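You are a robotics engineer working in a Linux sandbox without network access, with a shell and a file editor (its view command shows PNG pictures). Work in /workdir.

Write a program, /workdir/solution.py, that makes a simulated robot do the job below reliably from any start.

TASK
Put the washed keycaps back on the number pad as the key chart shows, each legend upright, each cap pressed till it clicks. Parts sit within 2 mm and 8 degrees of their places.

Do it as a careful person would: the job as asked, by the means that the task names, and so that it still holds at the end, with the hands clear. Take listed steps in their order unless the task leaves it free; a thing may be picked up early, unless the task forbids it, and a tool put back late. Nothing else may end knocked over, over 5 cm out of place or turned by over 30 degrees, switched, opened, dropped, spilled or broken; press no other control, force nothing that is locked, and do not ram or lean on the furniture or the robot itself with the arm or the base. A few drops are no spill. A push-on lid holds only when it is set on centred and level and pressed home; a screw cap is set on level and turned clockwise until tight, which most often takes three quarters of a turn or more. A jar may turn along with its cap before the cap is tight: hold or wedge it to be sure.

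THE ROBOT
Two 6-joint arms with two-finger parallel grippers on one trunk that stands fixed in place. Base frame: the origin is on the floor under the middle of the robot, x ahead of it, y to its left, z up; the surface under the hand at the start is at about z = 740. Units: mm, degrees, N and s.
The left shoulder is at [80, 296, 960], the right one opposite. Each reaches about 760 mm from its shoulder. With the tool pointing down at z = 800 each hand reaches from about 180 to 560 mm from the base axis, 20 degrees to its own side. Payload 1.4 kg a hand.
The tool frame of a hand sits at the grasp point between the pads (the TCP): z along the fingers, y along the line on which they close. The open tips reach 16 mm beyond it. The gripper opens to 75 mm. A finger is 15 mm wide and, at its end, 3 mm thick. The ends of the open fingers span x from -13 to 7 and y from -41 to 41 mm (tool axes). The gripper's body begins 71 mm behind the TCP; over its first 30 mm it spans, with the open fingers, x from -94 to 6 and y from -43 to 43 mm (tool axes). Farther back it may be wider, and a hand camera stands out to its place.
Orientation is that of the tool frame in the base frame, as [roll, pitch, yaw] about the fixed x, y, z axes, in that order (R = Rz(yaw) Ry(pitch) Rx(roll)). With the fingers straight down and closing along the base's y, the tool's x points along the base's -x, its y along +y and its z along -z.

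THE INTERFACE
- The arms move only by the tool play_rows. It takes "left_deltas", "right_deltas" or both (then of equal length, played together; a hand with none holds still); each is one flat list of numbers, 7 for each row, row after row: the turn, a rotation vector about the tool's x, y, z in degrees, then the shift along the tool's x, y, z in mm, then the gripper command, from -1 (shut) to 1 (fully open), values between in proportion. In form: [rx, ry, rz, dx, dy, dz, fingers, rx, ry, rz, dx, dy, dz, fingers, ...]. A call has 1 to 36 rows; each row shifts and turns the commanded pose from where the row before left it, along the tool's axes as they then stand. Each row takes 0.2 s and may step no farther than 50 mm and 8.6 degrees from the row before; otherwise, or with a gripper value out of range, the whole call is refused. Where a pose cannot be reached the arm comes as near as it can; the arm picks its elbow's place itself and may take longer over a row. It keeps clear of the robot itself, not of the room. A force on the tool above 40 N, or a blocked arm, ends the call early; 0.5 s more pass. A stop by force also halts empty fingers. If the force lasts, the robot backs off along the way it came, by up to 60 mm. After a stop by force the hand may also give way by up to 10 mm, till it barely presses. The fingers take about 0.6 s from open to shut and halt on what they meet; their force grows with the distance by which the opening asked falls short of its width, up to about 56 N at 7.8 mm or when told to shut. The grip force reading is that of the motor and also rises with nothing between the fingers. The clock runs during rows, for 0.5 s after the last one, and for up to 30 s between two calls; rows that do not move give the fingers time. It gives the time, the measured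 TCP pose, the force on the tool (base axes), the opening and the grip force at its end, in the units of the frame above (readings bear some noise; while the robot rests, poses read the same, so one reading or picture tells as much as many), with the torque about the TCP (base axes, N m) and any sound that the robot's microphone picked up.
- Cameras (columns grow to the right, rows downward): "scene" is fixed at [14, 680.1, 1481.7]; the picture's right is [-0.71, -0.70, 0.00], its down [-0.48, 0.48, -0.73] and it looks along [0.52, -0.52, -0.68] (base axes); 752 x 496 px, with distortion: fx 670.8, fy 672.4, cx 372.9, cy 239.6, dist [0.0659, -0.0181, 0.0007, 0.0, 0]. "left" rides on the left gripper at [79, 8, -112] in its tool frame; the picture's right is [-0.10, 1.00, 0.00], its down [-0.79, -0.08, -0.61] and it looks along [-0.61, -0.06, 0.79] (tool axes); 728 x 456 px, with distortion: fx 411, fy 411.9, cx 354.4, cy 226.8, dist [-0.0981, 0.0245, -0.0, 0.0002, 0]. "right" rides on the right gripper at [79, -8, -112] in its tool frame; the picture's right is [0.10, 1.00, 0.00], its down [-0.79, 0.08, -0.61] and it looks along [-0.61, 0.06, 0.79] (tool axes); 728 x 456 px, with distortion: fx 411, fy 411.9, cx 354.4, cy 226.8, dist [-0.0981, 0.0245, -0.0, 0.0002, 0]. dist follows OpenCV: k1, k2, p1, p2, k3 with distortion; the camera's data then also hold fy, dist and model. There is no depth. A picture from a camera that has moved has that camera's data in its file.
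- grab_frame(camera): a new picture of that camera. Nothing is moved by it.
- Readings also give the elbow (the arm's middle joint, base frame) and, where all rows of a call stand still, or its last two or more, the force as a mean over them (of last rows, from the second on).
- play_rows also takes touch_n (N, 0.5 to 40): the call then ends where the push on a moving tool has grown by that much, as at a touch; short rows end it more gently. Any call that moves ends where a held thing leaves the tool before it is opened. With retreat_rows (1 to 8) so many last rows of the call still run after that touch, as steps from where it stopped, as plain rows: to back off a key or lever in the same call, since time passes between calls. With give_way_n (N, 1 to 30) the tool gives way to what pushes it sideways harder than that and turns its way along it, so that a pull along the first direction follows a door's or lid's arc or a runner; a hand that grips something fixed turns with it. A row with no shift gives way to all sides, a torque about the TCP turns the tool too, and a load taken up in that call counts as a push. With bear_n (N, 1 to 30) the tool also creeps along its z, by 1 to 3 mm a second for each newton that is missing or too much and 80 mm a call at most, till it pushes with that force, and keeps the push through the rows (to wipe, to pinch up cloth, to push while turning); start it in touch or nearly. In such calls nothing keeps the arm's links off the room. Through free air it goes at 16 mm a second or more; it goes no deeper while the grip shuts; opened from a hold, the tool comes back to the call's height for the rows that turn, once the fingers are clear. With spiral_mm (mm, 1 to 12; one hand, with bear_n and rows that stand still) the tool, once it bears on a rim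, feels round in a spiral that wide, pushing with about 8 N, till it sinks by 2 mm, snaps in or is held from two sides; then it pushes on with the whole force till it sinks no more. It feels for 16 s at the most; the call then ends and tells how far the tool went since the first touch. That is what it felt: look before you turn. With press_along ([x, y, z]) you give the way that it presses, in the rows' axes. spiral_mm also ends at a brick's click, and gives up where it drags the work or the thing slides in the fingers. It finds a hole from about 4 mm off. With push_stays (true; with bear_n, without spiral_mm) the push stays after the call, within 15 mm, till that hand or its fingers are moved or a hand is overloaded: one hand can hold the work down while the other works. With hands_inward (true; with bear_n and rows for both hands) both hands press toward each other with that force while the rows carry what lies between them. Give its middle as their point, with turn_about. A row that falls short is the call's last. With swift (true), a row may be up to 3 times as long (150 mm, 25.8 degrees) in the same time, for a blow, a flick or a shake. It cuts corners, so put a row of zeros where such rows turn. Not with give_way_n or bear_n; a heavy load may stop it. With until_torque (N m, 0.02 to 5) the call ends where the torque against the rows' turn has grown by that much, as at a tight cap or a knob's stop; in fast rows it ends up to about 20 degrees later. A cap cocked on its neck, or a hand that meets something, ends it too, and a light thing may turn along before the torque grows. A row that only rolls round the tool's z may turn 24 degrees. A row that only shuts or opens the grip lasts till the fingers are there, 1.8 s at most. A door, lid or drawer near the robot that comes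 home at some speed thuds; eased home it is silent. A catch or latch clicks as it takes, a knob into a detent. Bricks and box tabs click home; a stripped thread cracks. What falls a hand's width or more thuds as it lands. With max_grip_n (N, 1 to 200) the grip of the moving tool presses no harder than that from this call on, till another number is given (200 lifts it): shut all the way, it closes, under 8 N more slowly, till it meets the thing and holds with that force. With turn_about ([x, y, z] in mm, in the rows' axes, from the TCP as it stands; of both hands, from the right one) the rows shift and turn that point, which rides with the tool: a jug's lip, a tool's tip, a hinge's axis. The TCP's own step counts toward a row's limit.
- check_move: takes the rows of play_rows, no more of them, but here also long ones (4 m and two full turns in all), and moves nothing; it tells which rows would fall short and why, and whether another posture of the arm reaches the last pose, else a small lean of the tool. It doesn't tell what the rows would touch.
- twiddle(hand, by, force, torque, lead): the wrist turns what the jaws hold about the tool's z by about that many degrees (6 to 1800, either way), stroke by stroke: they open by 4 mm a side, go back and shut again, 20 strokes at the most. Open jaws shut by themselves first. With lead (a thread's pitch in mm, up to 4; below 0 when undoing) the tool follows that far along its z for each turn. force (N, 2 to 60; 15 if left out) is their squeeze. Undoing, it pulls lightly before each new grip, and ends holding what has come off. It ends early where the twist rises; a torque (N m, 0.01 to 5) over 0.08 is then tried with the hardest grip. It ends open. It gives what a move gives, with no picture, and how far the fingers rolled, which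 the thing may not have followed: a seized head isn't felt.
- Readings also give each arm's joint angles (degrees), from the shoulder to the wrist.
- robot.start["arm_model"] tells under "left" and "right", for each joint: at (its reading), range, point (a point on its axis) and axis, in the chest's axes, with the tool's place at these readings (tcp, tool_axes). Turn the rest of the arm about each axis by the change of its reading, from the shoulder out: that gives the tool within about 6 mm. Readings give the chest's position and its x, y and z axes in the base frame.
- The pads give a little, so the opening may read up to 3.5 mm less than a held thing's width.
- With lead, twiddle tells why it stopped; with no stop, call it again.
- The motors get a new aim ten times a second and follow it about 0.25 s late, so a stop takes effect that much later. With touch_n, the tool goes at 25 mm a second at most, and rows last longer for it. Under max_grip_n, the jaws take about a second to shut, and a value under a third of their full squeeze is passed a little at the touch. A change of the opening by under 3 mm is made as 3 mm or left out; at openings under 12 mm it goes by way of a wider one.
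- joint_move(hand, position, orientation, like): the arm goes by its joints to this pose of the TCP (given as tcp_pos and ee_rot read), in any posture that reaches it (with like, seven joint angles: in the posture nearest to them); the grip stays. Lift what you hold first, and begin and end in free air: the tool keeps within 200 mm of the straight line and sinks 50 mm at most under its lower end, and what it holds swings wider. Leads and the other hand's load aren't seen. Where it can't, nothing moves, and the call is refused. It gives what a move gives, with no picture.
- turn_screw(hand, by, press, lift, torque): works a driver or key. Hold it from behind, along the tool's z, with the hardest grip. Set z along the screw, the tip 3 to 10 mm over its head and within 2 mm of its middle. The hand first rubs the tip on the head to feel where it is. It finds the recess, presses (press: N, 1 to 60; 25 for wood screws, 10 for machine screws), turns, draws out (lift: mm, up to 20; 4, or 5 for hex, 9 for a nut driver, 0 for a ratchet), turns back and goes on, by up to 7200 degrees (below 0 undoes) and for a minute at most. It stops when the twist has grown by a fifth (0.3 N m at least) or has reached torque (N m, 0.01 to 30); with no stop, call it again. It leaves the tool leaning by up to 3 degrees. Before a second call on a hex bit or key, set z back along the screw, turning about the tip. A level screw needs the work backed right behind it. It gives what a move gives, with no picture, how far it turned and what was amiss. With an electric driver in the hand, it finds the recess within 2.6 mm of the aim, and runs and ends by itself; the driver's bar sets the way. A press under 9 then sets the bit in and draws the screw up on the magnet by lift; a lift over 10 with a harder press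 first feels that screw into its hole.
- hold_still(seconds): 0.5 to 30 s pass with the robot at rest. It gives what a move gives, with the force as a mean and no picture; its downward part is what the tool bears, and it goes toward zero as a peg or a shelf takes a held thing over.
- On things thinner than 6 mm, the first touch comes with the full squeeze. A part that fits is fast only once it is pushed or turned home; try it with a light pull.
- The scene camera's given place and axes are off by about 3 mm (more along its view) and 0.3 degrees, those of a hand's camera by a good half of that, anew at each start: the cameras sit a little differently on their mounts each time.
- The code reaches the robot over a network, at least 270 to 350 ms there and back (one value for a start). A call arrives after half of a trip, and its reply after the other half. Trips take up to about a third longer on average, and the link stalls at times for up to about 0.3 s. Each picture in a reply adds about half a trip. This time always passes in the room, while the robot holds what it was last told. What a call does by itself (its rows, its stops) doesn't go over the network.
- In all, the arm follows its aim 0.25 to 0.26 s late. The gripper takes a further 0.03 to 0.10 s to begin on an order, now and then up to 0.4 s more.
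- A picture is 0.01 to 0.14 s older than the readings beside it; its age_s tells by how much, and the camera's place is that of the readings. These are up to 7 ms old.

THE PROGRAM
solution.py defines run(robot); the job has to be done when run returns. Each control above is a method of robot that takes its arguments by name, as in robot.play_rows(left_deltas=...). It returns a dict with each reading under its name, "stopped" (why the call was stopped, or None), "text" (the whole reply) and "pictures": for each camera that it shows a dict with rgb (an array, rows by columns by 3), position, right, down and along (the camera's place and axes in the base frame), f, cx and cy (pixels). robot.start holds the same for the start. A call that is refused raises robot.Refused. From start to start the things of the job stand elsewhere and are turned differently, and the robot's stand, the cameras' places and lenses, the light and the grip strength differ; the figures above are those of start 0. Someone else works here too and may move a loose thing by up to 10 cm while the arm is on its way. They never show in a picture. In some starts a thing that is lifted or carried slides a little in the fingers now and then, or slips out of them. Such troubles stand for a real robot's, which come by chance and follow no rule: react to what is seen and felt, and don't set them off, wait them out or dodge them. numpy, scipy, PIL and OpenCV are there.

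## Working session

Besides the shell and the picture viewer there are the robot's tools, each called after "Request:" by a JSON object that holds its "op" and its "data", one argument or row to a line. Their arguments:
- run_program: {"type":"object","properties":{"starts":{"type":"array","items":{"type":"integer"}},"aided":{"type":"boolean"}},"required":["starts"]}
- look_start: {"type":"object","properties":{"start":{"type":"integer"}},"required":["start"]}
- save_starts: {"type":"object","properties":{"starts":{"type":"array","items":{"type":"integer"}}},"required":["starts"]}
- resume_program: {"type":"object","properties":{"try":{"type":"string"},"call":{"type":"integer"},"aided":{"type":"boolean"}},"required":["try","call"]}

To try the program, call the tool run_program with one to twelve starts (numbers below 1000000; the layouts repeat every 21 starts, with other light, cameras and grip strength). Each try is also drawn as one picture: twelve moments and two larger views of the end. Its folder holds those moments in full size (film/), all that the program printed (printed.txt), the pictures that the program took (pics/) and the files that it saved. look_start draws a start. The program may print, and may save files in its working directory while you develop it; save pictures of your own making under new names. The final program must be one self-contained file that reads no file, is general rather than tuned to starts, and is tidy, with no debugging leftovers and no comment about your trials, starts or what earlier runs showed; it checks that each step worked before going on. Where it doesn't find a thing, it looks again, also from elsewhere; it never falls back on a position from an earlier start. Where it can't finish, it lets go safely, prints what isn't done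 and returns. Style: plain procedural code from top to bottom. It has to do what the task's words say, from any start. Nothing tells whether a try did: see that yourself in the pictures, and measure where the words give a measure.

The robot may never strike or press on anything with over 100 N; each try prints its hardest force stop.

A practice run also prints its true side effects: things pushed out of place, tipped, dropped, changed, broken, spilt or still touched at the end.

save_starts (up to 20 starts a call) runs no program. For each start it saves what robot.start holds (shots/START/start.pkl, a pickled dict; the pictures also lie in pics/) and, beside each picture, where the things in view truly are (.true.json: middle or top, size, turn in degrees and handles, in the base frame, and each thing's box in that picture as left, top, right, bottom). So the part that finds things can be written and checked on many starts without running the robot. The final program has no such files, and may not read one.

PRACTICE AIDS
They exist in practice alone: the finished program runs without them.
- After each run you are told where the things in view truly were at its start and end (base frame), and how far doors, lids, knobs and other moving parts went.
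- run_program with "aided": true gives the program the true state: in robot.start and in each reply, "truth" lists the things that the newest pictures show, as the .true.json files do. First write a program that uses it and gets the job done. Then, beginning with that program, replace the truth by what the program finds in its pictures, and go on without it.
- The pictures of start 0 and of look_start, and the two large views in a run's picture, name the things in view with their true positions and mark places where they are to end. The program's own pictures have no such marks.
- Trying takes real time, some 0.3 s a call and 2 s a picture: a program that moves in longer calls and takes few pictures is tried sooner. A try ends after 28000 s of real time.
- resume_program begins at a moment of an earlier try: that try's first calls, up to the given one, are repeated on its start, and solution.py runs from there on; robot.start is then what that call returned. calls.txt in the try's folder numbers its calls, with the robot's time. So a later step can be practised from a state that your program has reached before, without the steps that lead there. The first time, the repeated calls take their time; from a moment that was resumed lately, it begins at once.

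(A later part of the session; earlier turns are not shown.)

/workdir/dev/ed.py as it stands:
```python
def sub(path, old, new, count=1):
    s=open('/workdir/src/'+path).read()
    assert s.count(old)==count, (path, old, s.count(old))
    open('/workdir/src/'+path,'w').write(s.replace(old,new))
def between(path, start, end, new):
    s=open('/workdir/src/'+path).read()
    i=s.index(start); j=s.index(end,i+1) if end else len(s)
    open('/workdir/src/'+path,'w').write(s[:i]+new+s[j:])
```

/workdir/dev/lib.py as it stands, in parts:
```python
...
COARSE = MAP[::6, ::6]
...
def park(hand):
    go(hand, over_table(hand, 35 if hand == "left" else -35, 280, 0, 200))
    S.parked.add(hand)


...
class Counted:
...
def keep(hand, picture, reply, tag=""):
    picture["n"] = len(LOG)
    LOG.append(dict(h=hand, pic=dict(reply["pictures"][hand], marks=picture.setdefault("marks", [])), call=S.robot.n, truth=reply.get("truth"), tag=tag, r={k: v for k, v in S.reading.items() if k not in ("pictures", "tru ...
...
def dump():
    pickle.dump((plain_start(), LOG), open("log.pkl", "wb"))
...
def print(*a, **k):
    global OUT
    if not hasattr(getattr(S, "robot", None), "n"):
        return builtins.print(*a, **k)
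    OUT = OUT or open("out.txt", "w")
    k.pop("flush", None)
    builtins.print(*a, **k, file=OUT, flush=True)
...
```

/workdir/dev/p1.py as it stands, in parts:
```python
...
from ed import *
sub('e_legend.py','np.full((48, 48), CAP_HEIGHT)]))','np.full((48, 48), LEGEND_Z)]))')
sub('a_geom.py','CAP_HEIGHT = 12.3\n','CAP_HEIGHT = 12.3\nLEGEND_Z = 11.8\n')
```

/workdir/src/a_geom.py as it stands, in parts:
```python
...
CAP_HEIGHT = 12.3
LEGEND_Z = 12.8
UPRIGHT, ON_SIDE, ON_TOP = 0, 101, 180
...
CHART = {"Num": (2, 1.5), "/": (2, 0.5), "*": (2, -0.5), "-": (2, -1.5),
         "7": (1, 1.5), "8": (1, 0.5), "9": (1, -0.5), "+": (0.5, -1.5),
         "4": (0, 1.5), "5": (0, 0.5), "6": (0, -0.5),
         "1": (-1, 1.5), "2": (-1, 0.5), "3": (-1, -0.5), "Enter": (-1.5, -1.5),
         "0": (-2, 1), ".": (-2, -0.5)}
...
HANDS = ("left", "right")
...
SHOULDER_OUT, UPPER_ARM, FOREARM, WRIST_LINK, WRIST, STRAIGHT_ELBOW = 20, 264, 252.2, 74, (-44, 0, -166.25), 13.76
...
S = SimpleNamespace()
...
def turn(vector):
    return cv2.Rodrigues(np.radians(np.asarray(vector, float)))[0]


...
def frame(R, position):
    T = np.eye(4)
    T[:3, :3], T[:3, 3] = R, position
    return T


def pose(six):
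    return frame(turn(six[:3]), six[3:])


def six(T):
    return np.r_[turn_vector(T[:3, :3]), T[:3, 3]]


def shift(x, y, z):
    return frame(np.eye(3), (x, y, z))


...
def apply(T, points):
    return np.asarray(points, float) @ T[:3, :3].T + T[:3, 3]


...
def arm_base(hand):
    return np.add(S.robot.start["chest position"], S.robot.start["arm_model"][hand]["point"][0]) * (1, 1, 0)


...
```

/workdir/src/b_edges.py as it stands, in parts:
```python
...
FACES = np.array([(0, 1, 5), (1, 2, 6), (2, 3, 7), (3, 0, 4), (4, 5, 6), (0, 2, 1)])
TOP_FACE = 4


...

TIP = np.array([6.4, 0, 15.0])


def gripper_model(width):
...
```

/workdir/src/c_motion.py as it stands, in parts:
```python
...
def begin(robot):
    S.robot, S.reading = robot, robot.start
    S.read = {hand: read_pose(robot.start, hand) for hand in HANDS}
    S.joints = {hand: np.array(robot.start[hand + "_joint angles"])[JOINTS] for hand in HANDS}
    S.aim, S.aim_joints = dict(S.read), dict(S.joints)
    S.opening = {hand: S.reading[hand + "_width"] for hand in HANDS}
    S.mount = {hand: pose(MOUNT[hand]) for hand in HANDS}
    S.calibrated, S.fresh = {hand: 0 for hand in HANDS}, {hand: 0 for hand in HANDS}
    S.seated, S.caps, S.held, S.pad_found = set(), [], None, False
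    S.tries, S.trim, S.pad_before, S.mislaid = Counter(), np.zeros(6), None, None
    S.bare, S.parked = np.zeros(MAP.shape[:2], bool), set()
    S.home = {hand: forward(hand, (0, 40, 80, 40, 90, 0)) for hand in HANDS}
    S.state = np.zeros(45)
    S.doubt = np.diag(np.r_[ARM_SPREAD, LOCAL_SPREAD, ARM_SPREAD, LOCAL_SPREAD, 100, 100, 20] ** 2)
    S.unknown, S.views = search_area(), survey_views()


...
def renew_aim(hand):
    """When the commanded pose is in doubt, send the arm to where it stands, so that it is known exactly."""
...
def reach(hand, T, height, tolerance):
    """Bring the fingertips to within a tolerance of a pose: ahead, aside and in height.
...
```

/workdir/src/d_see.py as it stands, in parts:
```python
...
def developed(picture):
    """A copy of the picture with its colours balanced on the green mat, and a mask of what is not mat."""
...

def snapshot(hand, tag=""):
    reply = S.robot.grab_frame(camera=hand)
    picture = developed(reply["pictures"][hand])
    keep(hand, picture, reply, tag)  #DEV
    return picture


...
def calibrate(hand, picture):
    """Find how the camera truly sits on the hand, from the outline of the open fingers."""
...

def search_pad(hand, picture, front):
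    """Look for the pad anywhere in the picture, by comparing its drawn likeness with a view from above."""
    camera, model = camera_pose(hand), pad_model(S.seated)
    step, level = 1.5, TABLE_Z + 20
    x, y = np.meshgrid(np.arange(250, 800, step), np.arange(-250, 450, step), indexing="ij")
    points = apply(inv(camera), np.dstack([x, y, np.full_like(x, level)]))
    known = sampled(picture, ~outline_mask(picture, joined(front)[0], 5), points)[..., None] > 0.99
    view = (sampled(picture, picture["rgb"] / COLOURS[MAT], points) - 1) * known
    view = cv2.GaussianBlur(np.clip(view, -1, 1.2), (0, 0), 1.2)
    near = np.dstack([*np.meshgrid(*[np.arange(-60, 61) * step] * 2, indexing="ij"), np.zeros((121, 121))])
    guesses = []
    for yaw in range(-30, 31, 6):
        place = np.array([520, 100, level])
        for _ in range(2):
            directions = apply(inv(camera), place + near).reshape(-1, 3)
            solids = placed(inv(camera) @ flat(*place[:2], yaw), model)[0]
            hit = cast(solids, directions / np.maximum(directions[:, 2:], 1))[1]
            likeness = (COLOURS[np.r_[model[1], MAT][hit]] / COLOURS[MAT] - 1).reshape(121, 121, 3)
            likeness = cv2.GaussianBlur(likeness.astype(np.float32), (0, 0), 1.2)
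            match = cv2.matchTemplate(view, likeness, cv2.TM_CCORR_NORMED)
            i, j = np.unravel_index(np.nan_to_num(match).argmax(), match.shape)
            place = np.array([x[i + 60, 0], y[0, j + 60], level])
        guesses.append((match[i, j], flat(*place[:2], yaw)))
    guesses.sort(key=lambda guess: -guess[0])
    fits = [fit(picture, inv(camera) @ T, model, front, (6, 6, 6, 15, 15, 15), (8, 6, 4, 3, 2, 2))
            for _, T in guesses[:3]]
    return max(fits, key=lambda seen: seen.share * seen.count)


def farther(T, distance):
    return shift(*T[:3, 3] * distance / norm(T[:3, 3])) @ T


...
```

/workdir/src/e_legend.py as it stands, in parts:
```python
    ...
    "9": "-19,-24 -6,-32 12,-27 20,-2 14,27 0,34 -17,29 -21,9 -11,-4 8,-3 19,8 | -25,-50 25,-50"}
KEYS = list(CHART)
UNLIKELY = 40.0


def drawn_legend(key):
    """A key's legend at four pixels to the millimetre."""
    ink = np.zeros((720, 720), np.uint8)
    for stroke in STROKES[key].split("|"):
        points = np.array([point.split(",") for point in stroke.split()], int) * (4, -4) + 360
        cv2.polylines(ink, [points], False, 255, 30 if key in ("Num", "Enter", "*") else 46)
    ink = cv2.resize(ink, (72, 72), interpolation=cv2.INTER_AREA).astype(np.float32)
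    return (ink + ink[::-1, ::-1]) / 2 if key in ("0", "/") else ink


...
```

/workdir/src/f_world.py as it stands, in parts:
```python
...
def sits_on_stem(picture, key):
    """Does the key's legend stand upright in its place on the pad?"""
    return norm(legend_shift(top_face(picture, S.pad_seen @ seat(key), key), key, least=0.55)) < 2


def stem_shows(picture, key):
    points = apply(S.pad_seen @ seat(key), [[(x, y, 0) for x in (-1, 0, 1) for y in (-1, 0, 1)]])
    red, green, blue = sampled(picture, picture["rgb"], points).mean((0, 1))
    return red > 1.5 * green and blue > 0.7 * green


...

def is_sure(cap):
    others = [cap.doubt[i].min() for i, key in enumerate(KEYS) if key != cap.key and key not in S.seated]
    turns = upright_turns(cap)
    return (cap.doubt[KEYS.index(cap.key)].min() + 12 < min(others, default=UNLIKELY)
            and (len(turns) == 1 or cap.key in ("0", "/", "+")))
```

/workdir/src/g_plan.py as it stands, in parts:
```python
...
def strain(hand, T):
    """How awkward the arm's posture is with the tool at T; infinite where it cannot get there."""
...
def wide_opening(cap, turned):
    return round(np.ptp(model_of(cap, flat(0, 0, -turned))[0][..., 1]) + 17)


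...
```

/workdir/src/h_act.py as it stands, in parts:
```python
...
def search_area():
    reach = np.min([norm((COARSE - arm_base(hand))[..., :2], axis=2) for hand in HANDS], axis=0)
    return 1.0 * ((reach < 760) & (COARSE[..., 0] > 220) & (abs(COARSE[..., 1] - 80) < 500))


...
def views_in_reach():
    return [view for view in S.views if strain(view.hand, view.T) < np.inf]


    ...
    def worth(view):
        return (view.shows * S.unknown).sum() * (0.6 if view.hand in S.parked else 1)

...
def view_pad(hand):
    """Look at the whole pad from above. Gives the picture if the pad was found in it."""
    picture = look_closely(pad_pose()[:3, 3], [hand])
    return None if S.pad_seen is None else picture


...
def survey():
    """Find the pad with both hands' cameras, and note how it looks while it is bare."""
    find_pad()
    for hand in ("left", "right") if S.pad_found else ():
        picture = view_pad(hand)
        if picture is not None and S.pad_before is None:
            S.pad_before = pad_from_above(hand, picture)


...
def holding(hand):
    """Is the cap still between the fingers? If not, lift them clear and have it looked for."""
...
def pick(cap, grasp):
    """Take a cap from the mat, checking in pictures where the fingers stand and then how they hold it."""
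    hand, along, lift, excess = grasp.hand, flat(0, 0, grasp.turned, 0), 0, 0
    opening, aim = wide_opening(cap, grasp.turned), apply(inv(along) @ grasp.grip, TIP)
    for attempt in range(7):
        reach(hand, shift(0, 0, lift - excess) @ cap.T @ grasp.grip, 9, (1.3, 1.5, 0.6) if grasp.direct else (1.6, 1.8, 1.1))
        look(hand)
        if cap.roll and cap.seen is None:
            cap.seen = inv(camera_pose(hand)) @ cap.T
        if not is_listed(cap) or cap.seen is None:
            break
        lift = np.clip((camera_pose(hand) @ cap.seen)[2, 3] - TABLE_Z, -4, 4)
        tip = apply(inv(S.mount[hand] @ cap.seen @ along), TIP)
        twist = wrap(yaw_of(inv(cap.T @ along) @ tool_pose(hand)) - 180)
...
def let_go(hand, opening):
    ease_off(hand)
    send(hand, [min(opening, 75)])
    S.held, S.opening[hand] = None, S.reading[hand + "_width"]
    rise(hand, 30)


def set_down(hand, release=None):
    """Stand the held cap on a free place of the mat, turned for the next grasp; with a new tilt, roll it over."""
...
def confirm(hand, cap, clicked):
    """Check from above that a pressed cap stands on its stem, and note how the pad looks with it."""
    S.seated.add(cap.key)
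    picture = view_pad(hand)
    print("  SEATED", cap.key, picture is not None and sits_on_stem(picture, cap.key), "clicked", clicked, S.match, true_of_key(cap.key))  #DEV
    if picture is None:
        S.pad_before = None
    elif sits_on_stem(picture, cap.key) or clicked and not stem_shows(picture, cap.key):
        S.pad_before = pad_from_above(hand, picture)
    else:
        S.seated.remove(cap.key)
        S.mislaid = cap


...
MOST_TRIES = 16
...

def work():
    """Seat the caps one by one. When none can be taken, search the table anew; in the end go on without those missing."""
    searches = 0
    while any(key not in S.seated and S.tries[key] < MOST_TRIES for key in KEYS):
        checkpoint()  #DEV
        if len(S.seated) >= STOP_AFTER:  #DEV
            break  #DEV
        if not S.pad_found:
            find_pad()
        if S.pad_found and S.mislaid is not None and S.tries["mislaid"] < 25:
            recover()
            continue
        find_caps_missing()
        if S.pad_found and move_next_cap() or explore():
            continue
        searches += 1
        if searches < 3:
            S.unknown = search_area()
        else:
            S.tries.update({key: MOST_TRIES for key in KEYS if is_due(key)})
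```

```bash
cd /workdir; cat > src/i_run.py <<'E'

def inspect_pad():
    """Check each legend on the finished pad, with the other hand's camera too if need be. Bare stems are done again."""
    S.doubtful = set(S.seated)
    for hand in sorted(HANDS, key=lambda hand: hand in S.parked):
        picture = view_pad(hand) if S.doubtful else None
        if picture is not None:
            S.doubtful = {key for key in S.doubtful if not sits_on_stem(picture, key)}
            S.seated -= {key for key in S.doubtful if stem_shows(picture, key)}


def clear_hands():
    """Put down what is still held, and take both hands away."""
    for hand in set(HANDS) - S.parked:
        renew_aim(hand)
        if holding(hand):
            set_down(hand)
        elif S.opening[hand] == 0:
            let_go(hand, S.reading[hand + "_width"] + 4)
        park(hand)


def run(robot):
    begin(robot)
    for _ in range(3):
        try:
            survey()
            work()
            inspect_pad()
        except Exception as error:
            print("Interrupted:", repr(error))
            print(__import__("traceback").format_exc())  #DEV
            S.fresh = dict.fromkeys(HANDS, 0)
        clear_hands()
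        if not keys_to_do():
            break
    print(f"{len(S.seated)} of {len(KEYS)} caps are on their stems.")
    for note, keys in (("Not put back:", set(KEYS) - S.seated), ("Pressed, but no click heard:", S.silent & S.seated),
                       ("Legend not made out at the end:", S.doubtful & S.seated)):
        if keys:
            print(note, *sorted(keys))
E
python - <<'E'
import sys; sys.path.insert(0,'dev')
from ed import *
sub('a_geom.py','LEGEND_Z = 12.8','LEGEND_Z = 12.7')
sub('f_world.py','''    return (cap.doubt[KEYS.index(cap.key)].min() + 12 < min(others, default=UNLIKELY)
            and (len(turns) == 1 or cap.key in ("0", "/", "+")))''','''    return (cap.doubt[KEYS.index(cap.key)].min() + 12 < min(others, default=UNLIKELY)
            and (len(turns) == 1 or cap.key in SAME_BOTH_WAYS))''')
sub('f_world.py','''def is_sure(cap):
''','''def is_sure(cap):
    """Have the readings settled both which key the cap is and which way up?"""
''')
sub('e_legend.py','''if key in ("0", "/") else ink''','''if key in SAME_BOTH_WAYS else ink''')
sub('e_legend.py','''KEYS = list(CHART)
''','''KEYS = list(CHART)
SAME_BOTH_WAYS = ("0", "/")
''')
sub('c_motion.py','''    S.seated, S.caps, S.held, S.pad_found = set(), [], None, False
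''','''    S.seated, S.silent, S.doubtful = set(), set(), set()
    S.caps, S.held, S.pad_found = [], None, False
''')
sub('h_act.py','''    """Find the pad with both hands' cameras, and note how it looks while it is bare."""
''','''    """Find the pad with both hands' cameras, and note how it looks."""
    for hand in HANDS:
        calibrate(hand, developed(S.robot.start["pictures"][hand]))
''')
sub('h_act.py','''    S.seated.add(cap.key)
    picture = view_pad(hand)
''','''    S.seated.add(cap.key)
    S.silent = S.silent - {cap.key} if clicked else S.silent | {cap.key}
    picture = view_pad(hand)
''')
sub('h_act.py','''def work():
''','''def keys_to_do():
    return [key for key in KEYS if key not in S.seated and S.tries[key] < MOST_TRIES]


def work():
''')
sub('h_act.py','''    while any(key not in S.seated and S.tries[key] < MOST_TRIES for key in KEYS):''','''    while keys_to_do():''')
E
grep -n "def calibrate" -A10 src/d_see.py
```

```text
30:def calibrate(hand, picture):
31-    """Find how the camera truly sits on the hand, from the outline of the open fingers."""
32-    solids, colours = gripper_model(S.reading[hand + "_width"])
33-    given = inv(pose(MOUNT[hand]))
34-    seen = fit(picture, given, (solids[:4], colours[:4]), [placed(given, (solids[4:], colours[4:]))],
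35-               (0.1, 0.1, 0.1, 4, 4, 4), (12, 8, 5, 3, 2, 2))
36-    if seen.count > S.calibrated[hand]:
37-        S.mount[hand], S.calibrated[hand] = inv(seen.T), seen.count
38-    return seen
39-
40-
```

```bash
cd /workdir; python - <<'E'
import sys; sys.path.insert(0,'dev')
from ed import *
sub('h_act.py','''    for hand in HANDS:
        calibrate(hand, developed(S.robot.start["pictures"][hand]))
''','')
sub('i_run.py','''    begin(robot)
''','''    begin(robot)
    for hand in HANDS:
        calibrate(hand, developed(robot.start["pictures"][hand]))
''')
sub('d_see.py','''inv(seen.T), seen.count
    return seen
''','''inv(seen.T), seen.count
''')
sub('d_see.py','def snapshot(hand, tag=""):','def snapshot(hand):')
sub('d_see.py','keep(hand, picture, reply, tag)','keep(hand, picture, reply)')
E
cat > dev/r1.py <<'E'
STOP_AFTER = 99
MAX_CALLS = 1100
real_run = run
def run(robot):
    try:
        real_run(Counted(robot))
        builtins.print("END", len(S.seated), [k for k in KEYS if k not in S.seated], dict((k, v) for k, v in S.tries.items() if not isinstance(k, tuple) and v > 2), S.silent, S.doubtful)
    except Exception:
        import traceback
        builtins.print("END CRASH", len(S.seated), traceback.format_exc()[-700:].replace("\n", " | "))
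    finally:
        dump()
E
cat > dev/final.py <<'E'
import glob, ast, re, sys, builtins
text = "".join(open(f).read() for f in sorted(glob.glob('/workdir/src/[a-y]_*.py')))
text = "\n".join(l for l in text.split("\n") if not l.rstrip().endswith("#DEV")).rstrip() + "\n"
text = re.sub(r"\n{4,}", "\n\n\n", text)
text = re.sub(r"(?<!\n)\n\n(def |@|# ---)", lambda m: "\n\n\n" + m.group(1), text)
text = re.sub(r"(# -{20,}[^\n]*)\n\n\n", r"\1\n\n", text)
open(sys.argv[1] if len(sys.argv) > 1 else '/workdir/final.py', 'w').write(text)
tree = ast.parse(text)
loads = [n.id for n in ast.walk(tree) if isinstance(n, ast.Name) and isinstance(n.ctx, ast.Load)]
top = set()
for n in tree.body:
    if isinstance(n, ast.FunctionDef): top.add(n.name)
    elif isinstance(n, (ast.Import, ast.ImportFrom)): top |= {a.asname or a.name for a in n.names}
    else: top |= {m.id for m in ast.walk(n) if isinstance(m, ast.Name) and isinstance(m.ctx, ast.Store)}
print("unused top:", sorted(top - set(loads) - {"run"}))
for f in tree.body:
    if isinstance(f, ast.FunctionDef):
        st = {m.id for m in ast.walk(f) if isinstance(m, ast.Name) and isinstance(m.ctx, ast.Store)} | {a.arg for m in ast.walk(f) if isinstance(m, ast.arguments) for a in m.args + ([m.kwarg] if m.kwarg else [])} | {m.name for m in ast.walk(f) if isinstance(m, (ast.FunctionDef, ast.ExceptHandler)) and m is not f}
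        ld = {m.id for m in ast.walk(f) if isinstance(m, ast.Name) and isinstance(m.ctx, ast.Load)}
        if st - ld - {"_"}: print("unused in", f.name, st - ld - {"_"})
        if ld - st - top - set(dir(builtins)): print("UNDEFINED in", f.name, ld - st - top - set(dir(builtins)))
        if st & top: print("shadows in", f.name, st & top)
attrs = lambda c: {n.attr for n in ast.walk(tree) if isinstance(n, ast.Attribute) and isinstance(n.value, ast.Name) and n.value.id == "S" and isinstance(n.ctx, c)}
print("S unread", attrs(ast.Store) - attrs(ast.Load), "S unset", attrs(ast.Load) - attrs(ast.Store))
print("lines", text.count("\n"), "long", [(i + 1, len(l)) for i, l in enumerate(text.split("\n")) if len(l) > 120])
E
python dev/final.py; bash dev/build.sh dev/r1.py; python -c "import solution"
```

```text
unused top: ['TOP_FACE']
shadows in pose {'six'}
shadows in colour_of {'key'}
shadows in extra_size {'key'}
shadows in cap_corners {'key'}
shadows in resting {'key'}
shadows in cap_model {'key'}
shadows in symmetry {'key'}
shadows in seat {'key'}
shadows in pad_model {'key'}
shadows in contrast {'a', 'b'}
shadows in cast {'a', 'b'}
shadows in edge_points {'a'}
shadows in find_edges {'reach'}
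shadows in slid {'reach'}
shadows in fit {'reach'}
unused in renew_aim {None}
shadows in eased {'a'}
shadows in search_pad {'likeness'}
shadows in drawn_legend {'key'}
shadows in likeness {'key'}
shadows in legend_shift {'key'}
shadows in read_legend {'key'}
shadows in see_pad {'key'}
shadows in new_cap {'key'}
shadows in name_caps {'key'}
shadows in sits_on_stem {'key'}
shadows in stem_shows {'key'}
shadows in is_sure {'key'}
shadows in seating_grasps {'key'}
shadows in search_area {'reach'}
shadows in hover_over {'key'}
shadows in is_due {'key'}
shadows in move_next_cap {'key'}
shadows in keys_to_do {'key'}
shadows in work {'key'}
shadows in inspect_pad {'key'}
S unread set() S unset set()
lines 1855 long [(136, 121), (221, 125), (298, 122), (522, 123), (793, 121), (1209, 121), (1245, 125), (1314, 128), (1349, 122), (1445, 123), (1531, 125), (1797, 122)]
```

```bash
cd /workdir; python - <<'E'
import sys,re; sys.path.insert(0,'dev')
from ed import *
sub('b_edges.py','TOP_FACE = 4\n','')
sub('a_geom.py','''def pose(six):
    return frame(turn(six[:3]), six[3:])''','''def pose(vector):
    return frame(turn(vector[:3]), vector[3:])''')
s=open('src/b_edges.py').read()
s=re.sub(r'\breaches\b','spans',s); s=re.sub(r'\breach\b','span',s)
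open('src/b_edges.py','w').write(s)
s=open('src/d_see.py').read()
i=s.index('def search_pad'); j=s.index('def farther')
part=s[i:j].replace('likeness = ','drawn = ').replace('likeness.astype','drawn.astype').replace('view, likeness,','view, drawn,')
open('src/d_see.py','w').write(s[:i]+part+s[j:])
sub('h_act.py','''    reach = np.min([norm((COARSE - arm_base(hand))[..., :2], axis=2) for hand in HANDS], axis=0)
    return 1.0 * ((reach < 760)''','''    radius = np.min([norm((COARSE - arm_base(hand))[..., :2], axis=2) for hand in HANDS], axis=0)
    return 1.0 * ((radius < 760)''')
E
python dev/final.py | grep -v "{'key'}"; for n in 136 221 298 522 793 1209 1245 1314 1349 1445 1531 1797; do awk 'length>120 {print NR": "$0}' final.py; break; done
```

```text
unused top: []
shadows in contrast {'a', 'b'}
shadows in cast {'a', 'b'}
shadows in edge_points {'a'}
unused in renew_aim {None}
shadows in eased {'a'}
S unread set() S unset set()
lines 1854 long [(136, 121), (220, 125), (297, 122), (521, 123), (792, 121), (1208, 121), (1244, 125), (1313, 128), (1348, 122), (1444, 123), (1530, 125), (1796, 122)]
136:     bend = np.arccos(np.clip((out ** 2 + up ** 2 - UPPER_ARM ** 2 - FOREARM ** 2) / (2 * UPPER_ARM * FOREARM), -1, 0.97))
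220:                  for front, back, thick, z in ((6.4, -5.3, 2.75, 14.8), (6.2, -25.4, 7.56, -11.3), (7, -42.8, 23.95, -53.2))]
297:     inside = ((pixels > 4) & (pixels < np.array(picture["rgb"].shape[1::-1]) - 5) & (abs(directions[:, :2]) < 1.2)).all(1)
521:     """Add steps to a path where the joints' offsets change quickly, as in a stretched arm, or the tool would swing out."""
792:     "Num": "-49,-15 -49,18 -26,-15 -26,18 | -13,9 -12,-12 -5,-14 4,-13 4,9 | 18,-15 19,8 33,7 33,-15 | 33,7 47,8 49,-15",
1208:     """A direct grasp holds the cap high, to seat it; others hold it low, to move it or, by a change of tilt, roll it."""
1244:         cost = grasp.cost + strain(grasp.hand, T @ grasp.grip) + 1.5 * S.tries[cap.key, grasp.hand, grasp.turned, grasp.tilt]
1313:     for hand, skew, side, tilt, beyond in product(HANDS, (0, 20, -20), (90, -90), (30, 40, 50, 55, 60, 63), (20, 16, 12, 8, 4)):
1348:     return min((option for option in options if option[0] < np.inf), key=lambda option: option[0], default=[None] * 3)[1:]
1444:     view = max(views_in_reach(), key=lambda view: worth(view) / (1 + norm(view.T[:3, 3] - S.read[view.hand][:3, 3]) / 800))
1530:         reach(hand, shift(0, 0, lift - excess) @ cap.T @ grasp.grip, 9, (1.3, 1.5, 0.6) if grasp.direct else (1.6, 1.8, 1.1))
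1796:     """Seat the caps one by one. When none can be taken, search the table anew; in the end go on without those missing."""
```

```bash
cd /workdir; python - <<'E'
import sys,re; sys.path.insert(0,'dev')
from ed import *
sub('a_geom.py','''    bend = np.arccos(np.clip((out ** 2 + up ** 2 - UPPER_ARM ** 2 - FOREARM ** 2) / (2 * UPPER_ARM * FOREARM), -1, 0.97))
''','''    cosine = (out ** 2 + up ** 2 - UPPER_ARM ** 2 - FOREARM ** 2) / (2 * UPPER_ARM * FOREARM)
    bend = np.arccos(np.clip(cosine, -1, 0.97))
''')
sub('b_edges.py','''                 for front, back, thick, z in ((6.4, -5.3, 2.75, 14.8), (6.2, -25.4, 7.56, -11.3), (7, -42.8, 23.95, -53.2))]''','''                 for front, back, thick, z in FINGER_SECTIONS]''')
sub('b_edges.py','''TIP = np.array([6.4, 0, 15.0])
''','''TIP = np.array([6.4, 0, 15.0])
FINGER_SECTIONS = ((6.4, -5.3, 2.75, 14.8), (6.2, -25.4, 7.56, -11.3), (7, -42.8, 23.95, -53.2))
''')
sub('b_edges.py','''    inside = ((pixels > 4) & (pixels < np.array(picture["rgb"].shape[1::-1]) - 5) & (abs(directions[:, :2]) < 1.2)).all(1)
''','''    size = np.array(picture["rgb"].shape[1::-1])
    inside = ((pixels > 4) & (pixels < size - 5) & (abs(directions[:, :2]) < 1.2)).all(1)
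''')
sub('c_motion.py','''"""Add steps to a path where the joints' offsets change quickly, as in a stretched arm, or the tool would swing out."""''','''"""Add steps where the joints' offsets change quickly, as in a stretched arm, or the tool would swing out."""''')
sub('e_legend.py','''4,-13 4,9 | 18,-15 19,8 33,7 33,-15 | 33,7 47,8 49,-15",''','''4,-13 4,9 "
           "| 18,-15 19,8 33,7 33,-15 | 33,7 47,8 49,-15",''')
sub('g_plan.py','''"""A direct grasp holds the cap high, to seat it; others hold it low, to move it or, by a change of tilt, roll it."""''','''"""A direct grasp holds the cap high, to seat it; others hold it low, to move it or roll it by a change of tilt."""''')
sub('g_plan.py','''        cost = grasp.cost + strain(grasp.hand, T @ grasp.grip) + 1.5 * S.tries[cap.key, grasp.hand, grasp.turned, grasp.tilt]
''','''        tried = S.tries[cap.key, grasp.hand, grasp.turned, grasp.tilt]
        cost = grasp.cost + strain(grasp.hand, T @ grasp.grip) + 1.5 * tried
''')
sub('g_plan.py','''    for hand, skew, side, tilt, beyond in product(HANDS, (0, 20, -20), (90, -90), (30, 40, 50, 55, 60, 63), (20, 16, 12, 8, 4)):
''','''    tilts = (30, 40, 50, 55, 60, 63)
    for hand, skew, side, tilt, beyond in product(HANDS, (0, 20, -20), (90, -90), tilts, (20, 16, 12, 8, 4)):
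''')
sub('g_plan.py','''    return min((option for option in options if option[0] < np.inf), key=lambda option: option[0], default=[None] * 3)[1:]''','''    return min([(np.inf, None, None)] + options, key=lambda option: option[0])[1:]''')
sub('h_act.py','''    view = max(views_in_reach(), key=lambda view: worth(view) / (1 + norm(view.T[:3, 3] - S.read[view.hand][:3, 3]) / 800))
''','''    view = max(views_in_reach(), key=lambda view: worth(view) / (800 + norm((view.T - S.read[view.hand])[:3, 3])))
''')
sub('h_act.py','''        reach(hand, shift(0, 0, lift - excess) @ cap.T @ grasp.grip, 9, (1.3, 1.5, 0.6) if grasp.direct else (1.6, 1.8, 1.1))
''','''        reach(hand, shift(0, 0, lift - excess) @ cap.T @ grasp.grip, 9, tolerance)
''')
sub('h_act.py','''    opening, aim = wide_opening(cap, grasp.turned), apply(inv(along) @ grasp.grip, TIP)
''','''    opening, aim = wide_opening(cap, grasp.turned), apply(inv(along) @ grasp.grip, TIP)
    tolerance = (1.3, 1.5, 0.6) if grasp.direct else (1.6, 1.8, 1.1)
''')
sub('h_act.py','''"""Seat the caps one by one. When none can be taken, search the table anew; in the end go on without those missing."""''','''"""Seat the caps one by one. When none can be taken, search the table anew; at last go on without those missing."""''')
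E
python dev/final.py | tail -2;  bash dev/build.sh dev/r1.py; python -c "import solution"
```

```text
S unread set() S unset set()
lines 1861 long []
```

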